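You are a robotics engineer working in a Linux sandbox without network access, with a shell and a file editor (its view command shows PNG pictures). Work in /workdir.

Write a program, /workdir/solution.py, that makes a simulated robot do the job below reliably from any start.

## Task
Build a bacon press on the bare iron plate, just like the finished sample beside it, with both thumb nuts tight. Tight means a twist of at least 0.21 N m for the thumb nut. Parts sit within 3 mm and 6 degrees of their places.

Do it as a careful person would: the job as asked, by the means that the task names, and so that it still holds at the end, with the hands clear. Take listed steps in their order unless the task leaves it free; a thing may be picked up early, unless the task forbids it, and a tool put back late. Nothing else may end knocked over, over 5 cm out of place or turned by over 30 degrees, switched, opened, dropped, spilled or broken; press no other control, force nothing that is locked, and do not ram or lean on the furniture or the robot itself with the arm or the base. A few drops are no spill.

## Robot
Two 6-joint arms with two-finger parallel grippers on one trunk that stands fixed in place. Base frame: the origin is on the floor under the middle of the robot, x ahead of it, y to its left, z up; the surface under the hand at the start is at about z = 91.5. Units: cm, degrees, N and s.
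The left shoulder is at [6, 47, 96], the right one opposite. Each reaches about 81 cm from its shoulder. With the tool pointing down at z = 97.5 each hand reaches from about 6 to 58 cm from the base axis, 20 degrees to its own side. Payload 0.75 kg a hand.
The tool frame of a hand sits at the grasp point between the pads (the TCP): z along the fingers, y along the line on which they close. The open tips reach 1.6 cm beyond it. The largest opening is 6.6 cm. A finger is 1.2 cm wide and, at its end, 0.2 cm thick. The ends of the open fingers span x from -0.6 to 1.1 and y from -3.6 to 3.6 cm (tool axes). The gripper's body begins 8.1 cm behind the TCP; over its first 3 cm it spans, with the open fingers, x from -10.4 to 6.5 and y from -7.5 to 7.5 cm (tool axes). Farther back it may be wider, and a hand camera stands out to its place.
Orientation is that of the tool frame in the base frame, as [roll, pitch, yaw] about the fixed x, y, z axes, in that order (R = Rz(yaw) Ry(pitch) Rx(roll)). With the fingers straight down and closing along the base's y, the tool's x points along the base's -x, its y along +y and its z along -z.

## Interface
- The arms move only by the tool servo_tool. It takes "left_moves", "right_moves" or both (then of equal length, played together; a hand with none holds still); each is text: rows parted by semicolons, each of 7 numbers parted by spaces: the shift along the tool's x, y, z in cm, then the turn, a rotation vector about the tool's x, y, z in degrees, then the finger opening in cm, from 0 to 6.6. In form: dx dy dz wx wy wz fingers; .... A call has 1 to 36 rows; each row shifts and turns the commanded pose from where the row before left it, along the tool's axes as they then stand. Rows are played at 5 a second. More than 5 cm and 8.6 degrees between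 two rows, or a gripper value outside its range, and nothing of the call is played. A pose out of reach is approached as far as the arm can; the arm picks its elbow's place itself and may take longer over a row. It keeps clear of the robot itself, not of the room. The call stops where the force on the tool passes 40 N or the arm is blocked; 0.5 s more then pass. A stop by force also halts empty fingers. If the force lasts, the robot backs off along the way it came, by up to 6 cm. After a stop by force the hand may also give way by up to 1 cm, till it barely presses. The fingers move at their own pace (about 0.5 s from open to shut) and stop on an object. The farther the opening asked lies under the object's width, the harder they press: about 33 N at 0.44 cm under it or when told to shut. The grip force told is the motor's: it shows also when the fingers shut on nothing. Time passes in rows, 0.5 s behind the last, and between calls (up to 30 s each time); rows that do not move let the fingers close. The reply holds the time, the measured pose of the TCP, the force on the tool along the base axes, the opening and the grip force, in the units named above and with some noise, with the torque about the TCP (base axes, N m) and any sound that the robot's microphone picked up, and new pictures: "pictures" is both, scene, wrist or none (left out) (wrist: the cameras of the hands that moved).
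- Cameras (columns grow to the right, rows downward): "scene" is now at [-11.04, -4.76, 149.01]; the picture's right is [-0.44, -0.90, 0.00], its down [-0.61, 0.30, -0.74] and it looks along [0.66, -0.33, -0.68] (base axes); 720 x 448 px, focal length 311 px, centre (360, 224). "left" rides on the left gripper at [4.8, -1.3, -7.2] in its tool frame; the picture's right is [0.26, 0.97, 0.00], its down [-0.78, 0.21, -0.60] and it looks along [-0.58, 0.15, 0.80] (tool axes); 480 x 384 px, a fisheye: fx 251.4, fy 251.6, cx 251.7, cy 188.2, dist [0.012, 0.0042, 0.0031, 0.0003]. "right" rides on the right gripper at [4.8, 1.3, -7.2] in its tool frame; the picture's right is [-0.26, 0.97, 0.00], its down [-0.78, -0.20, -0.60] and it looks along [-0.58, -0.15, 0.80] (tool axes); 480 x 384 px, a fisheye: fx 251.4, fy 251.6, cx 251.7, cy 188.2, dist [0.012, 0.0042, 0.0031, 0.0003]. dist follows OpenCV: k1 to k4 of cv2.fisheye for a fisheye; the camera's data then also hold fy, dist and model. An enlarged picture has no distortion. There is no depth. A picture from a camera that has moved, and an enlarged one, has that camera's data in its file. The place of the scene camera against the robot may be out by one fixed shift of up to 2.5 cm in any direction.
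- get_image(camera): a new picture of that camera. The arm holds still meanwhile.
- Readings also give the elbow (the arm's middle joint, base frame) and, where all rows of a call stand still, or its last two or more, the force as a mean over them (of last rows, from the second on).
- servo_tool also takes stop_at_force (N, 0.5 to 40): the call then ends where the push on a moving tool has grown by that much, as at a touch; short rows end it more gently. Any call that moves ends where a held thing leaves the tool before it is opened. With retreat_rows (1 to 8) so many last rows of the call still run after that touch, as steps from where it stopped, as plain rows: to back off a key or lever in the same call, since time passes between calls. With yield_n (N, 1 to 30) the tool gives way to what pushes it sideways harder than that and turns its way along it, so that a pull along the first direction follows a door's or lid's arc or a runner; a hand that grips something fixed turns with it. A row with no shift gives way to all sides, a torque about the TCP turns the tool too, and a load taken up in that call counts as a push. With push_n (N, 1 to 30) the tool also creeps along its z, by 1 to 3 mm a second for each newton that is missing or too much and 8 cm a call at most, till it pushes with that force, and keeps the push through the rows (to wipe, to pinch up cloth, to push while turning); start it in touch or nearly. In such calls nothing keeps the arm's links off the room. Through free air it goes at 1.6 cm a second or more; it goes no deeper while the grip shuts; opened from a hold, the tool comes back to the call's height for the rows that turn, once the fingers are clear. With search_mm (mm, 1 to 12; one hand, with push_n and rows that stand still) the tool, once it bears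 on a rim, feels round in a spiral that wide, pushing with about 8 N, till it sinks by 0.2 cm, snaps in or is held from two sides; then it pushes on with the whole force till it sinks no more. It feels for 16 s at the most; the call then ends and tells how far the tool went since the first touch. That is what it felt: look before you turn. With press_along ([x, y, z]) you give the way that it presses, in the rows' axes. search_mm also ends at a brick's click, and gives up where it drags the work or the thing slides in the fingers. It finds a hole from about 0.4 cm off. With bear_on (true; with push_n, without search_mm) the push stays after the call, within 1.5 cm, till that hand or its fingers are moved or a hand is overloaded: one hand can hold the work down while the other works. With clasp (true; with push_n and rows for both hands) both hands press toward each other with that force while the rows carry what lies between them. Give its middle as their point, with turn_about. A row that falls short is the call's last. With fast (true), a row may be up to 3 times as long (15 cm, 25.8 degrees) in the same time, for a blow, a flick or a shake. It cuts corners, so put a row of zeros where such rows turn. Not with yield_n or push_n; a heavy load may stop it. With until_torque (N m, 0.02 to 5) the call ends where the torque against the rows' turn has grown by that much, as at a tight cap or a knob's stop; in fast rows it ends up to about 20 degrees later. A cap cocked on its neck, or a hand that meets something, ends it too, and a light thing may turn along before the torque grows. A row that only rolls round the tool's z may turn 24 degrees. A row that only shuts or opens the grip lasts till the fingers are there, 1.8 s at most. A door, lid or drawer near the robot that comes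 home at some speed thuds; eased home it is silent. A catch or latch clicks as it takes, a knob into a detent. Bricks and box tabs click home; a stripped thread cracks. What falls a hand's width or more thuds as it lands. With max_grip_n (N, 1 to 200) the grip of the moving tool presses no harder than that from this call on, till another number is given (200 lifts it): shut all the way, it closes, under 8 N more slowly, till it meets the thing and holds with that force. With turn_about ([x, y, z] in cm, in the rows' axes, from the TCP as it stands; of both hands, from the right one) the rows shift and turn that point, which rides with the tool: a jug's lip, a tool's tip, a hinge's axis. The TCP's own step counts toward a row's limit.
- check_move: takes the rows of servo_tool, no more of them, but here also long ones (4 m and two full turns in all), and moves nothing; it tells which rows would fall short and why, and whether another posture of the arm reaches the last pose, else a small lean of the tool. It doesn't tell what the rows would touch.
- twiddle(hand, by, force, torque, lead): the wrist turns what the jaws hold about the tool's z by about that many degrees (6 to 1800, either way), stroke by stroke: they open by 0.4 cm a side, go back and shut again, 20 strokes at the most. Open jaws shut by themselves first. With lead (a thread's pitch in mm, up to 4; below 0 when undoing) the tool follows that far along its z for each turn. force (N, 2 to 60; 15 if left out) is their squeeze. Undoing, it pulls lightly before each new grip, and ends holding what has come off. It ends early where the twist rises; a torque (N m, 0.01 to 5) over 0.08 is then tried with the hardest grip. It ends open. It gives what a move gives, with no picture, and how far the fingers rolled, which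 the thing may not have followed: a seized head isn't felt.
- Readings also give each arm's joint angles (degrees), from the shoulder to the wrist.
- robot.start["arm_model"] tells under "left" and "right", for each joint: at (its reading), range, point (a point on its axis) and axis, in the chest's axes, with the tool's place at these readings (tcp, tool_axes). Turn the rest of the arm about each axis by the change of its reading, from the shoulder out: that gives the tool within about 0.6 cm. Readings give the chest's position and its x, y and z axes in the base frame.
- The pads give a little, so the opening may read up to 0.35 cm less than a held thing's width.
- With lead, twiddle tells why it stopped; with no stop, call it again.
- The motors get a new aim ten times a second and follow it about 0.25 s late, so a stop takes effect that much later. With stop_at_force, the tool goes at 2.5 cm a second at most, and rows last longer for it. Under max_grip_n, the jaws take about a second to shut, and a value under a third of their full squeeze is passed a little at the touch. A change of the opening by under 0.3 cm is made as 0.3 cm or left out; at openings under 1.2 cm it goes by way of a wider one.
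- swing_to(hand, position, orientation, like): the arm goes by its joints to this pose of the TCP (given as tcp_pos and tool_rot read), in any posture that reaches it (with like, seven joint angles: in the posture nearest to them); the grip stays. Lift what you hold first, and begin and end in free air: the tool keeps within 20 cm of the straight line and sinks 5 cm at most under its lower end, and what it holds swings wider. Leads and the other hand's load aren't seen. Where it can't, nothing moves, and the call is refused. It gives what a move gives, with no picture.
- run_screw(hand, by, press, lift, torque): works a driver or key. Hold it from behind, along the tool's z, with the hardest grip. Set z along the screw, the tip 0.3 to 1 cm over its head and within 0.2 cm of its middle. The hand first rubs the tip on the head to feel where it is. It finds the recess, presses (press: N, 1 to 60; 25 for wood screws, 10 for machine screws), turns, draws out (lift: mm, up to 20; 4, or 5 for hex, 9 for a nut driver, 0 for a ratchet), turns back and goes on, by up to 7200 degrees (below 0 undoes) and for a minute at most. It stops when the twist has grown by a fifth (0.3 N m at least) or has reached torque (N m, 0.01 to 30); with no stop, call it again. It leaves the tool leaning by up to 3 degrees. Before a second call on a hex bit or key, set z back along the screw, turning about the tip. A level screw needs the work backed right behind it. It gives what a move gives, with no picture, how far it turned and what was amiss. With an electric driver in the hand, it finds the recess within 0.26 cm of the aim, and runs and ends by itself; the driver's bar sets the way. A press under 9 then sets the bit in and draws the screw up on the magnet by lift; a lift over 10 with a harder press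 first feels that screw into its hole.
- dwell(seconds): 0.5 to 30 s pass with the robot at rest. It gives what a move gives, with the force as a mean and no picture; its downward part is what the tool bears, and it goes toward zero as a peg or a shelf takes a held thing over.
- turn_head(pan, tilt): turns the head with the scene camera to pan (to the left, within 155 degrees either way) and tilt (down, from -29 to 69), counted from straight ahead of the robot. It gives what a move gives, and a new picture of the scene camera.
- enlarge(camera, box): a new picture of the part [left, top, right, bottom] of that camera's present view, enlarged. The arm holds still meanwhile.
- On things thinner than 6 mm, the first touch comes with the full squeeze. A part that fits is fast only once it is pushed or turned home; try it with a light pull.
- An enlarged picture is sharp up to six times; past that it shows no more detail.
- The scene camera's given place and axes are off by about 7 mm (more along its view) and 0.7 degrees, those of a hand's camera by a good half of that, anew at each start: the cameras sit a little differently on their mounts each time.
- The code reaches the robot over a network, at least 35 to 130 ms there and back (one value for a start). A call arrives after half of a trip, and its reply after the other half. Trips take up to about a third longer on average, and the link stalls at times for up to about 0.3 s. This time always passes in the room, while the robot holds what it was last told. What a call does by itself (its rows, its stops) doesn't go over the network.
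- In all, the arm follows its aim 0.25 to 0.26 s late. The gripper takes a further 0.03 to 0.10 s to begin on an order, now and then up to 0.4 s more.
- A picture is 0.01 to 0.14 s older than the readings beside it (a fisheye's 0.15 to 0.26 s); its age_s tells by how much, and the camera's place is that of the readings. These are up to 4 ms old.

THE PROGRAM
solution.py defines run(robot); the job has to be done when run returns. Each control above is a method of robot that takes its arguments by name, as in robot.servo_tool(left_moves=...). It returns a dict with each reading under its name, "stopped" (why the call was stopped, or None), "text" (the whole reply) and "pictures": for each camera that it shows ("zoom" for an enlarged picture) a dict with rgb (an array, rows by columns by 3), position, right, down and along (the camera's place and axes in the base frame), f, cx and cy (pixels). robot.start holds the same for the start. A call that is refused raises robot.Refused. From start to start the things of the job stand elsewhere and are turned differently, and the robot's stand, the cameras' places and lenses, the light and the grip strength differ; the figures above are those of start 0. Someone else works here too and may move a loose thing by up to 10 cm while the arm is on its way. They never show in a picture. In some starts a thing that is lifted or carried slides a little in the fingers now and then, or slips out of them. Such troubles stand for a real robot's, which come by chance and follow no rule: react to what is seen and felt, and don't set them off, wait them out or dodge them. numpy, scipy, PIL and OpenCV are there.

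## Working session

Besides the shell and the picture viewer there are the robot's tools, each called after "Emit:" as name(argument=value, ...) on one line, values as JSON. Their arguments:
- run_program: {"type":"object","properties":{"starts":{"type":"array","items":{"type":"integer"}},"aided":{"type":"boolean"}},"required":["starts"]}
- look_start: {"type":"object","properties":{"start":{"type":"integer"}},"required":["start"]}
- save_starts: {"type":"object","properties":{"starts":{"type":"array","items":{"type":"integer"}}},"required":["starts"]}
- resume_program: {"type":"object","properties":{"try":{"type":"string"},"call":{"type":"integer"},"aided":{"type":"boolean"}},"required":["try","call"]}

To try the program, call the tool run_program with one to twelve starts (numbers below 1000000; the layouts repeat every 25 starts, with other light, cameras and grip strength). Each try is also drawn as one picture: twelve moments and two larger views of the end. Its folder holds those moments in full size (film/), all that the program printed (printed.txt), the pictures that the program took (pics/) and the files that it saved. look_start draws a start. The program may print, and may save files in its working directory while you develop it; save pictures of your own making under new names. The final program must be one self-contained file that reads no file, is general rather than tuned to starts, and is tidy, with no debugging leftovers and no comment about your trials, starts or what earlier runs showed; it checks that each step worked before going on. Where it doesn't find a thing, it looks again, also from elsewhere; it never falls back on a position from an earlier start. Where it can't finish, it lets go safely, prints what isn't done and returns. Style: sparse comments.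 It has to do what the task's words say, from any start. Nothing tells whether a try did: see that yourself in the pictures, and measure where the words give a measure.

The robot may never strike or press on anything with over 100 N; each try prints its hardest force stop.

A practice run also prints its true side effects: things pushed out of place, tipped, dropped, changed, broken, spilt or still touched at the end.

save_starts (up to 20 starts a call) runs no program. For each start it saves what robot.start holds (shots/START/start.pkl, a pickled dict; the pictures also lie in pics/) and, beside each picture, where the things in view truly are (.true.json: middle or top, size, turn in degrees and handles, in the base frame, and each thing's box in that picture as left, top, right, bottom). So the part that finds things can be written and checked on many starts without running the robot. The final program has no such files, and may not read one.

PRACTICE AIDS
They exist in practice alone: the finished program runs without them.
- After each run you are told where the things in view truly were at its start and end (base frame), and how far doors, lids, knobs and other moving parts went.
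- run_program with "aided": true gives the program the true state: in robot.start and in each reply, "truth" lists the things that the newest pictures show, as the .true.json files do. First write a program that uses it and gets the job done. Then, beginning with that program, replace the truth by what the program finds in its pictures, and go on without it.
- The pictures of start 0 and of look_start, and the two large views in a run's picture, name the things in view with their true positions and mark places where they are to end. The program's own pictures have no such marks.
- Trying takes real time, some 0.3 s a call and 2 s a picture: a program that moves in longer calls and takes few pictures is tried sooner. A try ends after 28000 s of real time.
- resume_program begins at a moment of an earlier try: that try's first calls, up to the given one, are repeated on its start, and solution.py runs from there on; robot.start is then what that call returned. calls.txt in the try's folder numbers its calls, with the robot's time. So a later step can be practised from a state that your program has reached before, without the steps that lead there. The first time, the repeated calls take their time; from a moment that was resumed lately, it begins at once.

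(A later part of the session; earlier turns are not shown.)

```bash
cd /workdir; ls; wc -l src/*.py; cat src/a_geom.py src/d_arm.py
```

```text
__pycache__
an1.py
an2.pkl
an2.py
an3.py
an4.py
an5.py
an6.py
an7.py
an8.py
dev.py
e1.py
e2.py
ed.py
harness.py
kin.py
lib0.py
lib1.py
lib2.py
mont.py
mt.py
pics
runs
shots
solution.py
src
start0
t1.py
t10.py
t2.py
t3.py
t3a.txt
t3b.txt
t4.py
t5.py
t6.py
t7.py
t8.py
t9.py
tab.py
top.py
  204 src/a_geom.py
  163 src/b_vision.py
   73 src/c_belief.py
  211 src/d_arm.py
  120 src/e_survey.py
  166 src/f_watch.py
  195 src/g_plan.py
  287 src/h_build.py
 1419 total
"""Builds the bacon press with a self-calibrating two-arm robot. Units: cm and radians."""
from collections import namedtuple
from functools import partial

import cv2
import numpy as np
from scipy.spatial.transform import Rotation

DEG = np.pi / 180
TABLE = 91.5
UP = np.array([0.0, 0.0, 1.0])


class Setback(Exception):
    """A step went wrong and may be tried again."""


class Hopeless(Exception):
    """The job cannot be finished."""


# ---------------------------------------------------------------- geometry

def rot(v):
    return cv2.Rodrigues(np.asarray(v, float))[0]


def unrot(R):
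    w = np.array([R[2, 1] - R[1, 2], R[0, 2] - R[2, 0], R[1, 0] - R[0, 1]]) / 2
    s, c = np.linalg.norm(w), (np.trace(R) - 1) / 2
    if c < -0.9:
        return Rotation.from_matrix(R).as_rotvec()
    return w if s < 1e-9 else w * np.arctan2(s, c) / s


def pose(p=(0, 0, 0), R=None):
    T = np.eye(4)
    T[:3, 3] = p
    if R is not None:
        T[:3, :3] = R
    return T


def inv(T):
    return pose(-T[:3, :3].T @ T[:3, 3], T[:3, :3].T)


def step(twist):
    return pose(twist[:3], rot(twist[3:]))


def between(A, B):
    """The twist, in A's axes, that leads from pose A to pose B."""
    D = inv(A) @ B
    return np.r_[D[:3, 3], unrot(D[:3, :3])]


def apply(T, X):
    return np.asarray(X) @ T[:3, :3].T + T[:3, 3]


def flat(xy, yaw=0.0, z=TABLE):
    return pose((xy[0], xy[1], z), rot(UP * yaw))


def shifted(T, d):
    return pose(T[:3, 3] + d, T[:3, :3])


def yaw_of(T):
    return np.arctan2(T[1, 0], T[0, 0])


def heading(v):
    return np.arctan2(v[1], v[0])


def unit(a):
    return np.array([np.cos(a), np.sin(a)])


def wrap(a, period=2 * np.pi):
    return (a + period / 2) % period - period / 2


def facing(yaw, lean=0.0, tilt=0.0):
    """Tool axes: fingers down, the hand camera looking along yaw, fingers leaning that way and tilted to its left."""
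    return rot(UP * yaw) @ rot([tilt, 0, 0]) @ rot([0, -lean, 0]) @ np.diag([-1.0, 1.0, -1.0])


# ---------------------------------------------------------------- shapes

STUD_X, STUD_TOP, SLAB = 4.75, 10.9, 1.2
FINGER_TIP = 1.6


def outline(length, width, r, z, x=0.0):
    """A closed rectangle with rounded corners at height z."""
    points = [[x + sx * (length / 2 - r) + r * np.cos(a), sy * (width / 2 - r) + r * np.sin(a), z]
              for k, (sx, sy) in enumerate(((1, 1), (-1, 1), (-1, -1), (1, -1)))
              for a in np.linspace(k, k + 1, 7 if r else 1) * np.pi / 2]
    return np.array(points + points[:1])


def ring(r, z, x=0.0):
    a = np.linspace(0, 2 * np.pi, 33)
    return np.c_[x + r * np.cos(a), r * np.sin(a), np.full(len(a), z)]


class Block:
    """An upright box with rounded corners, for clearances and for what hides the view."""

    def __init__(self, length, width, r, height, x=0.0):
        self.core, self.r, self.height, self.x = np.array([length, width]) / 2 - r, r, height, x
        self.solid = np.vstack([outline(length, width, r, z, x) for z in (0, height)])

    def distance(self, X):
        side = np.linalg.norm(np.maximum(np.abs(X[..., :2] - [self.x, 0]) - self.core, 0), axis=-1) - self.r
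        above = X[..., 2] - self.height
        return np.hypot(np.maximum(side, 0), np.maximum(above, 0)) + np.minimum(np.maximum(side, above), 0)


class Shape:
    """Convex solids that give silhouettes, and lines drawn on the upper side."""

    def __init__(self, size, solids, lines=(), corner=0.0):
        self.length, self.width, self.height = size
        self.solids, self.lines = [np.vstack(s) for s in solids], list(lines)
        self.round, self.stack = self.length == self.width, []
        self.blocks = [Block(self.length, self.width, self.width / 2 if self.round else corner, self.height)]
        half = np.array([self.length, self.width]) / 2
        spread = np.vstack([ring(half[0], 0)[:32:4]] if self.round else
                           [np.linspace([-half[0], y, 0], [half[0], y, 0], 11) for y in (-half[1], 0, half[1])])
        self.foot = np.vstack([spread, np.zeros(3)])


def bar(width, height, edge=0.0):
    holes = [ring(0.39, height, x) for x in (-STUD_X, STUD_X)]
    if not edge:
        top = outline(13.5, width, 0, height)
        return Shape((13.5, width, height), [[outline(13.5, width, 0, 0), top]], holes + [top])
    layers = []
    for a in np.linspace(0, np.pi / 2, 5):
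        cut, drop = edge * (1 - np.cos(a)), edge * (1 - np.sin(a))
        layers += [outline(13.5 - 2 * cut, width - 2 * cut, edge - cut + 0.01, z) for z in (drop, height - drop)]
    return Shape((13.5, width, height), [layers], holes)


def sleeve(r, height):
    layers = [ring(r - 0.05, 0), ring(r, 0.05), ring(r, height - 0.05), ring(r - 0.05, height)]
    return Shape((2 * r, 2 * r, height), [layers], [ring(0.48, height), ring(0.35, height - 0.12), layers[-1]])


def plate(stack=SLAB):
    """The iron plate, with parts stacked on it up to the given height."""
    slab = [outline(17, 9.5, 1.2, 0), outline(17, 9.5, 1.2, SLAB - 0.1), outline(16.8, 9.3, 1.1, SLAB)]
    studs = [[ring(0.3, stack, x), ring(0.3, STUD_TOP - 0.15, x), ring(0.2, STUD_TOP, x)]
             for x in (-STUD_X, STUD_X) if stack < STUD_TOP - 0.5]
    shape = Shape((17, 9.5, SLAB), [slab] + studs, corner=1.2)
    shape.blocks += [Block(0.6, 0.6, 0.3, STUD_TOP, x) for x in (-STUD_X, STUD_X)]
    shape.stack = [Block(13.5, width, 0, min(stack, top)) for width, top in ((5.2, 2.4), (3.6, 6.1), (2.8, 12))
                   if stack > SLAB]
    shape.blocks += shape.stack
    return shape


SHAPES = {
    'plate': plate(), 'sample': plate(11.2),
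    'weight': bar(5.2, 1.2), 'shield': bar(3.6, 1.0), 'grip': bar(2.8, 2.0, 0.5),
    'spacer': sleeve(0.95, 3.4), 'ferrule': sleeve(1.05, 1.6),
    'nut': Shape((2.8, 2.8, 1.5), [[ring(1.35, 0.5), ring(1.35, 1.42), ring(1.3, 1.5)]],
                 [ring(0.34, 1.5), ring(1.3, 1.5)]),
    'tip': Shape((0.6, 0.6, 1.0), [[ring(0.3, 0), ring(0.3, 0.85), ring(0.2, 1.0)]], [ring(0.2, 1.0)]),
}


def finger(sign, opening, z):
    """Corners of a finger's section at depth z of the tool frame: outer and inner front, inner and outer back."""
    up = FINGER_TIP - z
    front, back = 0.9 + 0.19 * up, -0.13 - 0.36 * up
    inner, outer = sign * (opening / 2 + 0.098 * up), sign * (opening / 2 + 0.1 + 0.45 * up)
    return np.array([[front, outer, z], [front, inner, z], [back, inner, z], [back, outer, z]])


def finger_solid(sign, opening):
    knuckle = [[x, sign * (opening / 2 + 3.5), -5.5] for x in (-2, 3.2)]
    return np.vstack([finger(sign, opening, FINGER_TIP), finger(sign, opening, -5.5), knuckle])


def finger_edges(opening):
    lines = [np.vstack([finger(s, opening, -3)[0], finger(s, opening, FINGER_TIP)[:3], finger(s, opening, -3)[2]])
             for s in (-1, 1)]
    return Shape((opening, 1, 0), [], lines)


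def lattice(low, high, gap):
    axes = [np.linspace(a, b, int(np.ceil((b - a) / gap)) + 1) for a, b in zip(low, high)]
    return np.stack(np.meshgrid(*axes, indexing='ij'), -1).reshape(-1, len(axes))


GRIPPER_BODY = np.vstack([lattice((-10.4, -7.5, -8.1), (6.5, 7.5, -8.1), 1.3),
                          lattice((-10.4, -7.5, -11), (6.5, 7.5, -11), 2.5),
                          lattice((4.0, -2, -6.8), (5.8, 2, -6.8), 1.3),
                          lattice((-5, -4, -21), (5, 4, -14), 4)])


# ---------------------------------------------------------------- arms

JOINTS = [0, 1, 3, 4, 5, 6]
STICKING = np.array([[-0.12, 0, -0.3, -0.12, -0.35, -0.15], [0.12, 0.15, 0.65, 0.12, 0.15, 0.15]]) * DEG
SAG = 0.048 * DEG  # what the shoulder needs on top of that to lift the arm, for each cm of reach
SPARED = np.array([0, 0.6, 0, 0.3, 0, 0]) * DEG  # smaller moves of these joints are left to the others
LADEN = np.array([[0, 0, -0.6, 0, 0, 0], [0, -0.15, -0.7, 0, 0, 0]]) * DEG  # more lead for carrying the weight
# Elbow angles. Near full stretch the joints' friction reads as a large force, the more so with the weight.
STRAIGHTEST, STRAIGHTEST_LADEN, EASY = 38 * DEG, 53 * DEG, 13 * DEG


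def about_y(a):
    return np.array([[np.cos(a), 0, np.sin(a)], [0, 1, 0], [-np.sin(a), 0, np.cos(a)]])


def about_z(a):
    return np.array([[np.cos(a), -np.sin(a), 0], [np.sin(a), np.cos(a), 0], [0, 0, 1]])


class Arm:
    """One arm. q is what the motors read, order is what they were told, locate() is where the tool truly is."""

    def __init__(self, robot, side, belief):
        self.robot, self.side, self.belief = robot, side, belief
        start, model = robot.start, robot.start['arm_model'][side]
        points, angles = np.array(model['point']), np.array(model['at']) * DEG
        self.shoulder = points[1] + start['chest position']
        upper = about_z(-heading(points[5] - points[1])) @ (points[3] - points[1])
        self.bend = np.arctan2(upper[0], upper[2]) - angles[1]
        self.upper, self.fore, self.hand = np.linalg.norm([upper, points[5] - points[3], model['tcp'] - points[5]], axis=1)
        self.limits = (np.array(model['range'])[JOINTS] + [5, -5]) * DEG
        self.limits[2:5] = [STRAIGHTEST, self.limits[2, 1]], [-80 * DEG, 80 * DEG], [20 * DEG, self.limits[4, 1]]
        self.read(start)
        self.order, self.opening = self.q.copy(), self.width
        self.learnt = np.zeros((2, 6))
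        self.held, self.lean, self.calibrated = None, 0.0, False
        self.home = pose(self.shoulder + [24, 0, 23], facing(0))

        self.lens = View(start['pictures'][side])
        self.mount, self.offsets, self.base = ((side, name) for name in ('mount', 'offsets', 'base'))
        self.told_mount = inv(self.forward(self.q)) @ camera_pose(start['pictures'][side])
        belief.reset(self.mount, self.told_mount, [0.4] * 3 + [0.3 * DEG] * 3)
        belief.reset(self.offsets, np.zeros(6), np.array([1, 1, 1, 2.5, 2.5, 3]) * DEG)
        belief.reset(self.base, pose(), [0.2, 0.2, 0.3] + [0.05 * DEG] * 3)

    def forward(self, q):
        turn, fore = about_z(q[0]), about_y(q[1] + q[2])
        wrist = self.shoulder + turn @ (self.upper * about_y(q[1] + self.bend)[:, 2] + self.fore * fore[:, 2])
        R = turn @ fore @ about_z(q[3]) @ about_y(q[4]) @ about_z(q[5])
        return pose(wrist + self.hand * R[:, 2], R)

    def backward(self, T):
        w = T[:3, 3] - self.hand * T[:3, 2] - self.shoulder
        d, pitch = np.linalg.norm(w), np.arctan2(np.hypot(w[0], w[1]), w[2])
        above, below = (np.arccos(np.clip((a * a + d * d - b * b) / (2 * a * d), -1, 1))
                        for a, b in ((self.upper, self.fore), (self.fore, self.upper)))
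        R = (about_z(heading(w)) @ about_y(pitch + below)).T @ T[:3, :3]
        return np.array([heading(w), pitch - above - self.bend, above + below + self.bend,
                         heading(R[:, 2]), np.arccos(np.clip(R[2, 2], -1, 1)), np.arctan2(R[2, 1], -R[2, 0])])

    def locate(self, values=None, q=None):
        values = values or self.belief.value
        return values[self.base] @ self.forward((self.q if q is None else q) + values[self.offsets])

    def camera(self, values=None):
        return self.locate(values) @ (values or self.belief.value)[self.mount]

    def joints_for(self, T):
        return wrap(self.backward(inv(self.belief.value[self.base]) @ T) - self.belief.value[self.offsets])

    def reaches(self, T, spare=0.0, laden=False):
        q, spare = self.joints_for(T), spare * DEG * np.array([0, 0, 1, 1, 1, 2])
        within = np.all((q > self.limits[:, 0] + spare) & (q < self.limits[:, 1] - spare))
        return bool(within) and not (laden and q[2] < STRAIGHTEST_LADEN)

    def radius(self, xy):
        return np.linalg.norm(np.asarray(xy)[..., :2] - self.shoulder[:2], axis=-1)

    def outward(self, xy):
        return heading(np.asarray(xy)[:2] - self.shoulder[:2])

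    @property
    def laden(self):
        return bool(self.held) and self.held.kind == 'weight'

    def raised(self, T, level, laden=False):
        """The pose lifted to a level over the table, and drawn in so that the elbow stays at ease."""
        rise, least = max(0.0, TABLE + level - T[2, 3]), STRAIGHTEST_LADEN if laden or self.laden else STRAIGHTEST
        elbow = np.clip(self.joints_for(T)[2] + 1.5 * DEG * rise, least, least + EASY)
        inward = -np.r_[unit(self.outward(T[:3, 3] - self.hand * T[:3, 2])), 0]
        T = shifted(T, UP * rise)
        while self.joints_for(T)[2] < elbow - 1e-6 and self.radius(T[:3, 3]) > 20:
            T = shifted(T, 0.25 * inward)
        return T

    def read(self, reply):
        R = Rotation.from_euler('xyz', reply[self.side + '_tool_rot'], degrees=True).as_matrix()
        self.q = self.backward(pose(reply[self.side + '_tcp_pos'], R))
        self.width = reply[self.side + '_gripper_width']
        self.twist = -float(np.dot(reply[self.side + '_ft_torque'], R[:, 2]))

    def picture(self, box=None):
        if box is None:
            picture = self.robot.get_image(camera=self.side)['pictures'][self.side]
        else:
            picture = self.robot.enlarge(camera=self.side, box=[int(v) for v in box])['pictures']['zoom']
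        self.q = self.backward(camera_pose(picture) @ inv(self.told_mount))
        return picture

    def rows_between(self, a, b):
        twist = between(self.forward(a), self.forward(b))
        rolls_only = np.allclose(a[:5], b[:5])
        if np.linalg.norm(twist[:3]) < 4.95 and np.linalg.norm(twist[3:]) < (23.9 if rolls_only else 8.5) * DEG:
            return [np.r_[twist[:3], twist[3:] / DEG, self.opening]]
        return self.rows_between(a, (a + b) / 2) + self.rows_between((a + b) / 2, b)

    def play(self, orders, **options):
        """Sends joint orders as rows. Returns why the arm stopped early, if it did."""
        rows = [row for a, b in zip([self.order] + orders, orders) for row in self.rows_between(a, b)]
        before = self.q
        for i in range(0, len(rows), 36):
            text = ';'.join(' '.join('%.4f' % v for v in row) for row in rows[i:i + 36])
            reply = self.robot.servo_tool(**{self.side + '_moves': text}, **options)
            self.read(reply)
            if reply['stopped']:
                break
        self.order = self.q if reply['stopped'] else orders[-1]
        posture = np.abs(self.q - before)[:5].max()
        self.belief.loosen(self.offsets, np.full(6, 0.1 * DEG) * np.sqrt(posture))
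        return reply['stopped']

    def band(self, q):
        """How far ahead each joint must be ordered to move down (first row) or up (second row)."""
        band = STICKING + self.learnt + LADEN * self.laden
        band[0, 1] -= SAG * (1.3 if self.laden else 1) * self.radius(self.forward(q)[:3, 3])
        return band

    def follow(self, path, learn=True, press=False):
        """Goes through joint positions, ordering each joint as far ahead as its friction needs."""
        lead, way, run = self.order - self.q, np.zeros(6, int), np.zeros(6)
        orders, last = [], self.q
        for q in path:
            moves = np.abs(q - last) > 0.03 * DEG
            turn = np.where(moves, np.sign(q - last), way).astype(int)
            run = np.where(turn == way, run, 0) + np.where(moves, np.abs(q - last), 0)
            way, last = turn, np.where(moves, q, last)
            lead = np.where(way == 0, lead, self.band(q)[(way + 1) // 2, range(6)])
            if press:
                lead[1] = max(lead[1], self.band(q)[:, 1].mean())
            orders.append(q + lead)
        stopped = self.play(orders + orders[-1:])
        if stopped:
            raise Setback('the %s arm stopped (%s)' % (self.side, stopped))
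        if learn:
            miss = np.clip(path[-1] - self.q, -1.5 * DEG, 1.5 * DEG) * (way != 0)
            self.learnt += 0.5 * miss * np.where(np.array([way < 0, way > 0]), 1, 0.7 * (run > 1.5 * DEG))
            middle, spread = self.learnt.mean(0), np.diff(self.learnt, axis=0) / 2
            self.learnt = middle + np.array([[-1], [1]]) * np.clip(spread, *np.outer([-0.1, 0.3], [1, 3, 2, 1, 1, 1]) * DEG)

    def pace(self, a, b, stride):
        """Joint positions on the way from a to b, about a stride of the tool apart."""
        poses = [self.forward(a + (b - a) * t) for t in np.linspace(0, 1, 7)]
        steps = np.array([between(A, B) for A, B in zip(poses, poses[1:])])
        count = 6 * max(np.linalg.norm(steps[:, :3], axis=1).max() / stride,
                        np.linalg.norm(steps[:, 3:], axis=1).max() / (7.5 * DEG))
        return list(np.linspace(a, b, int(np.ceil(count)) + 1)[1:])

    def slide(self, T, stride=1.5, **options):
        """Moves the tool in a straight line."""
        A = self.locate()
        twist = between(A, T)
        count = int(max(1, np.ceil(np.linalg.norm(twist[:3]) / stride), np.ceil(np.linalg.norm(twist[3:]) / (6 * DEG))))
        poses = [A @ step(twist * t) for t in np.linspace(0, 1, count + 1)[1:]]
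        if not all(self.reaches(P, -4) for P in poses):
            raise Setback('a move is out of the %s arm\'s reach' % self.side)
        self.follow([self.joints_for(P) for P in poses], **options)

    def inch(self, T, point):
        """A short, exact move. Returns by how much the given point of the tool misses its place."""
        q = self.joints_for(T)
        spared = np.abs(q - self.q) < SPARED
        at = pose(point)
        J = np.stack([between(T @ at, self.locate(q=q + e) @ at) for e in 1e-4 * np.eye(6)], 1) / 1e-4
        J = J / np.array([0.02, 0.02, 0.04, 0.5 * DEG, 0.5 * DEG, 0.15 * DEG])[:, None]
        q[~spared] += np.linalg.lstsq(J[:, ~spared], J[:, spared] @ (q - self.q)[spared], rcond=None)[0]
        q[spared] = self.q[spared]
        self.follow(self.pace(self.q, q, 0.4) or [q])
        return apply(self.locate(), point) - apply(T, point)

    def settle(self, T, point, across, along=0.25):
        for _ in range(4):
            miss = self.inch(T, point)
            if np.hypot(*miss[:2]) < across and abs(miss[2]) < along:
                break
        return miss

    def roll(self, angle, stride, **options):
        """Turns the last joint alone. Returns why it stopped early, if it did."""
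        count = int(np.ceil(abs(angle - self.order[5]) / stride))
        return self.play([np.r_[self.order[:5], a] for a in np.linspace(self.order[5], angle, count + 1)[1:]], **options)

    def relax(self):
        """Takes the strain off the joints, so that the arm stays put when it lets go."""
        order = self.q + self.band(self.q).mean(0)
        self.play([order, order])

    def grip(self, opening):
        self.opening = opening
        self.play([self.order])
```

```bash
cd /workdir; cat src/h_build.py
```

```text
# ---------------------------------------------------------------- building

TIGHT = 0.38  # N m as read, the wrist's own friction included
IN_HAND = np.array([0.08, 0.08, 0.1, 1 * DEG, 1 * DEG, 1 * DEG])
SLIPPED = np.array([0.05, 0.05, 0.2, 2 * DEG, 2 * DEG, 0.5 * DEG])


class Builder(Planner):
    def __init__(self, robot):
        super().__init__(robot)
        self.tight = []

    def travel(self, arm, goal):
        stops = [arm.q] + [arm.joints_for(T) for T in (arm.raised(arm.locate(), CRUISE), arm.raised(goal, CRUISE), goal)]
        stride = 2.5 if arm.laden else 4.0
        path = [arm.q] + [q for a, b in zip(stops, stops[1:]) for q in arm.pace(a, b, stride)]
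        arm.follow(path[1:-1] + [path[-1] + (path[-2:][0] - path[-1]) * share for share in (0.4, 0.12, 0)])

    def go_home(self):
        for arm in self.arms:
            if np.linalg.norm((arm.locate() - arm.home)[:3, 3]) > 7:
                self.travel(arm, arm.home)

    def calibrate(self, arm):
        """Measures the hand camera against the fingers, and the joints against the things on the table."""
        bars = [thing for thing in self.standing() if not thing.shape.round and thing.kind != 'sample']
        nearest, seen, arm.opening = min(bars, key=lambda thing: arm.radius(thing.xy)), 0, 3.0
        for thing, turn, lean in ((nearest, 0, 0), (self.plate, 0, 15), (nearest, 65, 0), (nearest, -65, 0)):
            yaw = arm.outward(thing.xy) + turn * DEG
            self.travel(arm, arm.raised(pose((*thing.xy - 13 * unit(yaw), TABLE), facing(yaw, lean * DEG)), CRUISE))
            arm.calibrated = arm.calibrated or self.look_at_fingers(arm)
            seen += bool(self.look_around(arm))
        arm.calibrated = arm.calibrated and seen > 1
        if not arm.calibrated:
            raise Setback('the %s hand camera shows too little' % arm.side)

    def ready(self, arm):
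        """Whether a plan for the arm can go ahead; a first use is spent on calibration."""
        return arm.calibrated or self.calibrate(arm)

    def require(self, arm, thing):
        """Looks at a thing, once more with wider doubt if need be, and gives it up as moved if it is not there."""
        if self.look(arm, thing):
            return
        self.belief.loosen(thing, on_top(0.5, 3))
        self.belief.loosen(arm.offsets, np.full(6, 0.3 * DEG))
        if not self.look(arm, thing):
            thing.known = thing is self.plate
            raise Setback('the %s is not where it was' % thing.kind)

    def close_on(self, thing, place, grasp):
        """Brings the fingers round a thing, whose grasped spot is place(), and shuts them."""
        _, arm, yaw, lean, tilt = grasp

        def aim():
            along = yaw + wrap(yaw_of(place()) - yaw, np.pi)
            return holding(thing.kind, place(), yaw if thing.shape.round or thing is self.plate else along, lean, tilt)

        arm.opening = opening_for(thing.kind)
        self.travel(arm, backed(aim(), thing.kind))
        for _ in range(3):
            self.require(arm, thing)
            off = between(arm.locate(), backed(aim(), thing.kind))
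            if np.linalg.norm(off[:2]) < 0.6 and np.linalg.norm(off[3:]) < 3 * DEG:
                break
            arm.slide(backed(aim(), thing.kind))
        arm.slide(aim() @ pose((0, 0, -0.9)))
        self.look(arm, thing)
        slack = 0.5 if thing is self.plate else 0.2
        if arm.settle(aim(), (0, 0, 1), 0.7 * slack, slack)[2] > 2 * slack:
            raise Setback('the fingers do not get down to the %s' % thing.kind)
        self.shut(arm, thing)

    def shut(self, arm, thing):
        arm.grip(0.0)
        if abs(arm.width + 0.1 - (0.6 if thing is self.plate else thing.shape.width)) > 0.4:
            raise Setback('the fingers missed the %s' % thing.kind)

    def take(self, part, grasp):
        self.close_on(part, part.locate, grasp)
        arm, T = grasp.arm, grasp.arm.locate()
        held = inv(T) @ flat(part.xy, heading(np.cross(T[:3, 1], UP))) @ pose(R=rot([grasp.tilt, 0, 0]))
        held[1, 3] = 0
        part.put(held, IN_HAND * (4 if grasp.tilt else 1), arm)
        arm.held, arm.lean = part, grasp.lean
        self.load_changed(arm, part)
        arm.slide(arm.raised(T, T[2, 3] - TABLE + 3.0), 1.0)
        self.check_held(arm)

    def load_changed(self, arm, part):
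        if part.kind == 'weight':
            self.belief.loosen(arm.offsets, np.array([0, 0.4, 0.4, 0.2, 0.4, 0]) * DEG)

    def check_held(self, arm):
        for sigma in (SLIPPED, 4 * SLIPPED):
            self.belief.loosen(arm.held, sigma)
            if arm.width > arm.held.shape.width - 0.5 and self.look(arm, arm.held):
                return
        raise Setback('the %s has slipped' % arm.held.kind)

    def setting(self, part, W, yaw):
        """The tool's pose that puts the held part at W, with the hand turned near yaw."""
        tool = inv(self.belief.value[part])
        turn = wrap(yaw - heading(-(W @ tool)[:3, 0]))
        return W @ pose(R=about_z(turn if part.shape.round else np.pi * np.round(turn / np.pi))) @ tool

    def let_go(self, arm, T, sigma, carrier=None):
        part, arm.held = arm.held, None
        part.put(T, sigma, carrier)
        arm.grip(opening_for(part.kind))
        self.load_changed(arm, part)

    def put_down(self, arm, W, yaw):
        part = arm.held
        self.travel(arm, arm.raised(self.setting(part, W, yaw), 4.5))
        self.look(arm, part)
        arm.slide(self.setting(part, shifted(W, 0.5 * UP), yaw), 1.0)
        arm.slide(self.setting(part, shifted(W, -0.15 * UP), yaw), 0.3, learn=False)
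        self.let_go(arm, flat(part.xy, yaw_of(part.locate())), on_top(0.3, 3))
        arm.slide(backed(arm.locate(), part.kind))
        self.require(arm, part)

    def relay(self, part, lane=()):
        plan = self.plan_relay(part, lane)
        if plan and self.ready(plan[1].arm):
            _, grasp, W, yaw = plan
            self.take(part, grasp)
            self.put_down(grasp.arm, W, yaw)
        return bool(plan)

    def pull(self, x, grasp, shift):
        self.close_on(self.plate, lambda: self.on_stud(x, self.stack_height()), grasp)
        arm, T = grasp.arm, grasp.arm.locate()
        arm.slide(shifted(T, shift), 0.8, learn=False)
        self.plate.put(shifted(self.plate.locate(), (arm.locate() - T)[:3, 3] * [1, 1, 0]), on_top(1, 15))
        arm.grip(opening_for('plate'))
        arm.slide(backed(arm.locate(), 'plate'))

    def fetch_plate(self):
        """One step toward having the plate where the right hand can work on it: clear its way, or pull it."""
        studs = {x: self.on_stud(x, self.stack_height()) for x in (-STUD_X, STUD_X)}
        grasps = {x: [grasp for arm in self.arms for lean in LEANS for grasp in [self.grasp(arm, self.plate, W, lean)] if grasp]
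                  for x, W in studs.items()}
        stuck = set()
        for x, shift, lane, blocking in self.lanes([x for x in studs if grasps[x]]):
            for part in [] if stuck.issuperset(blocking) else sorted(blocking, key=lambda part: self.right.radius(part.xy)):
                if part not in stuck and self.relay(part, lane):
                    return
                stuck.add(part)
            plan = not blocking and self.plan_pull(studs[x], grasps[x], shift)
            if plan:
                return self.ready(plan[1].arm) and self.pull(x, *plan[1:])
        raise Setback('there is no way to bring the plate within reach')

    def thread(self, part, x, aim):
        """Brings the held part's holes over the tips of the studs."""
        arm, studs = self.right, [x] if part.shape.round else [-STUD_X, STUD_X]
        tips = STUD_TOP - 0.7 * (part.kind == 'shield')
        for attempt in range(6):
            for i, T in enumerate(self.viewpoints(arm, aim(HOVER), studs)):
                (arm.slide if attempt or i else partial(self.travel, arm))(T)
                if not i:
                    self.check_held(arm)
                (self.look if i else self.require)(arm, self.plate)
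                for tip in (self.tips[stud] for stud in studs):
                    if self.in_sight(arm, tip):
                        self.look(arm, tip)
            arm.slide(aim(HOVER))
            self.look(arm, self.plate)
            nudge = np.r_[unit(attempt * np.pi / 2), 0] * 0.12 * (attempt > 1)
            arm.slide(shifted(aim(tips + 0.8), nudge), 0.5)
            arm.settle(shifted(aim(tips + 0.4), nudge), self.belief.value[part][:3, 3], 0.05)
            arm.slide(shifted(aim(tips - 0.3), nudge), 0.25, learn=False)
            arm.slide(shifted(aim(tips - 0.95), nudge), 0.25, learn=False, press=True)
            self.check_held(arm)
            if apply(part.locate(), [[stud - x, 0, 0] for stud in studs])[:, 2].max() < TABLE + tips - 0.4:
                return
            arm.slide(aim(HOVER))
        raise Setback('the %s does not go on the stud' % part.kind)

    def mount(self, part, x, seat, yaw):
        arm = self.right

        def aim(height):
            return self.setting(part, self.on_stud(x, height), yaw)
        self.thread(part, x, aim)
        if part.kind == 'nut':
            arm.held = None
            part.put(pose((x, 0, seat)), IN_HAND * [1, 1, 3, 1, 1, 1], self.plate)
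            self.mounted.append(part)
            return self.run_down(part)
        arm.slide(aim(seat + 0.1), 0.6, learn=False)
        if part.locate()[2, 3] > TABLE + seat + 0.6:
            arm.slide(aim(seat), 0.4, learn=False, press=True)
        self.let_go(arm, pose((x, 0, seat)), IN_HAND, self.plate)
        self.mounted.append(part)
        self.inspect(part)

    def inspect(self, part):
        """Draws the open hand back from a mounted part and sees that it lies on its seat."""
        arm, seat = self.right, STEPS[self.mounted.index(part)][2]
        arm.slide(shifted(arm.locate(), 3 * UP))
        self.belief.loosen(part, [0, 0, 0.2, 0, 0, 0])
        seen = self.look(arm, part)
        arm.slide(shifted(arm.locate(), UP * max(0.5, TABLE + HOVER + 1.6 - arm.locate()[2, 3])))
        print('seated', part.kind, seen, round(self.belief.value[part][2, 3] - seat, 2))

    def run_down(self, nut):
        """Turns the nut that the fingers hold, stroke by stroke, until its twist is felt."""
        arm, (start, end) = self.right, self.right.limits[5]
        for _ in range(13):
            if arm.roll(end, 16 * DEG, until_torque=0.12):
                arm.roll(arm.order[5] + 3 * DEG, 3 * DEG)
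                while 0.1 < arm.twist < TIGHT and arm.q[5] < end:
                    arm.roll(arm.order[5] + (3 if arm.twist > 0.3 else 6) * DEG, 3 * DEG)
            twist = arm.twist
            arm.relax()
            arm.grip(opening_for('nut'))
            if twist >= TIGHT:
                self.belief.loosen(self.plate, on_top(0.2, 1.5))
                self.inspect(nut)
                return self.tight.append(nut)
            arm.roll(start, 23 * DEG)
            self.shut(arm, nut)
        raise Setback('the nut does not get tight')

    def recover(self):
        """Frees the hands after a setback, keeping hold of what they still carry."""
        for arm in self.arms:
            if arm.held and arm.width < arm.held.shape.width - 0.5:
                arm.held.known, arm.held.carrier, arm.held = False, None, None
            if not arm.held and not arm.opening:
                arm.grip(min(6.6, arm.width + 1.6))
            if arm.locate()[2, 3] < TABLE + HOVER + 2:
                arm.slide(arm.raised(arm.locate(), HOVER + 3), learn=False)

    def set_aside(self, arm):
        plan = self.plan_spot(arm, arm.held, arm.lean, self.spots(arm.held, ()))
        if not plan:
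            raise Hopeless('there is no place for the %s' % arm.held.kind)
        self.put_down(arm, *plan[1:])

    def advance(self):
        for arm in self.arms:
            if arm.held:
                return self.set_aside(arm)
        if not self.plate.known:
            raise Setback('the plate is not to be seen')
        if not self.right.calibrated:
            return self.calibrate(self.right)
        for nut, (kind, x, seat) in zip(self.mounted, STEPS):
            if kind == 'nut' and nut not in self.tight:
                self.belief.loosen(nut, [0, 0, 0.3, 0, 0, 0])
                self.close_on(nut, nut.locate, Grasp(0, self.right, self.right.outward(nut.xy), 0.0, 0.0))
                return self.run_down(nut)
        if not self.in_station(self.plate.locate()):
            return self.fetch_plate()
        kind, x, seat = STEPS[len(self.mounted)]
        parts = [thing for thing in self.standing(*self.mounted) if thing.kind == kind]
        plan = cheapest(self.plan_mount(part, x, seat) for part in parts)
        if plan:
            _, part, grasp, yaw = plan
            self.take(part, grasp)
            return self.mount(part, x, seat, yaw)
        if not any(self.relay(part) for part in parts):
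            raise Setback('no %s can be reached' % kind)

    def work(self):
        setbacks, troubled = 0, False
        for _ in range(70):
            try:
                if troubled:
                    self.recover()
                troubled = False
                self.go_home()
                if len(self.tight) == 2:
                    return
                self.survey()
                self.advance()
            except Setback as setback:
                print('Setback: %s.' % setback)
                setbacks, troubled = setbacks + 1, True
                if setbacks > 5:
                    break
        raise Hopeless('too many setbacks')
```

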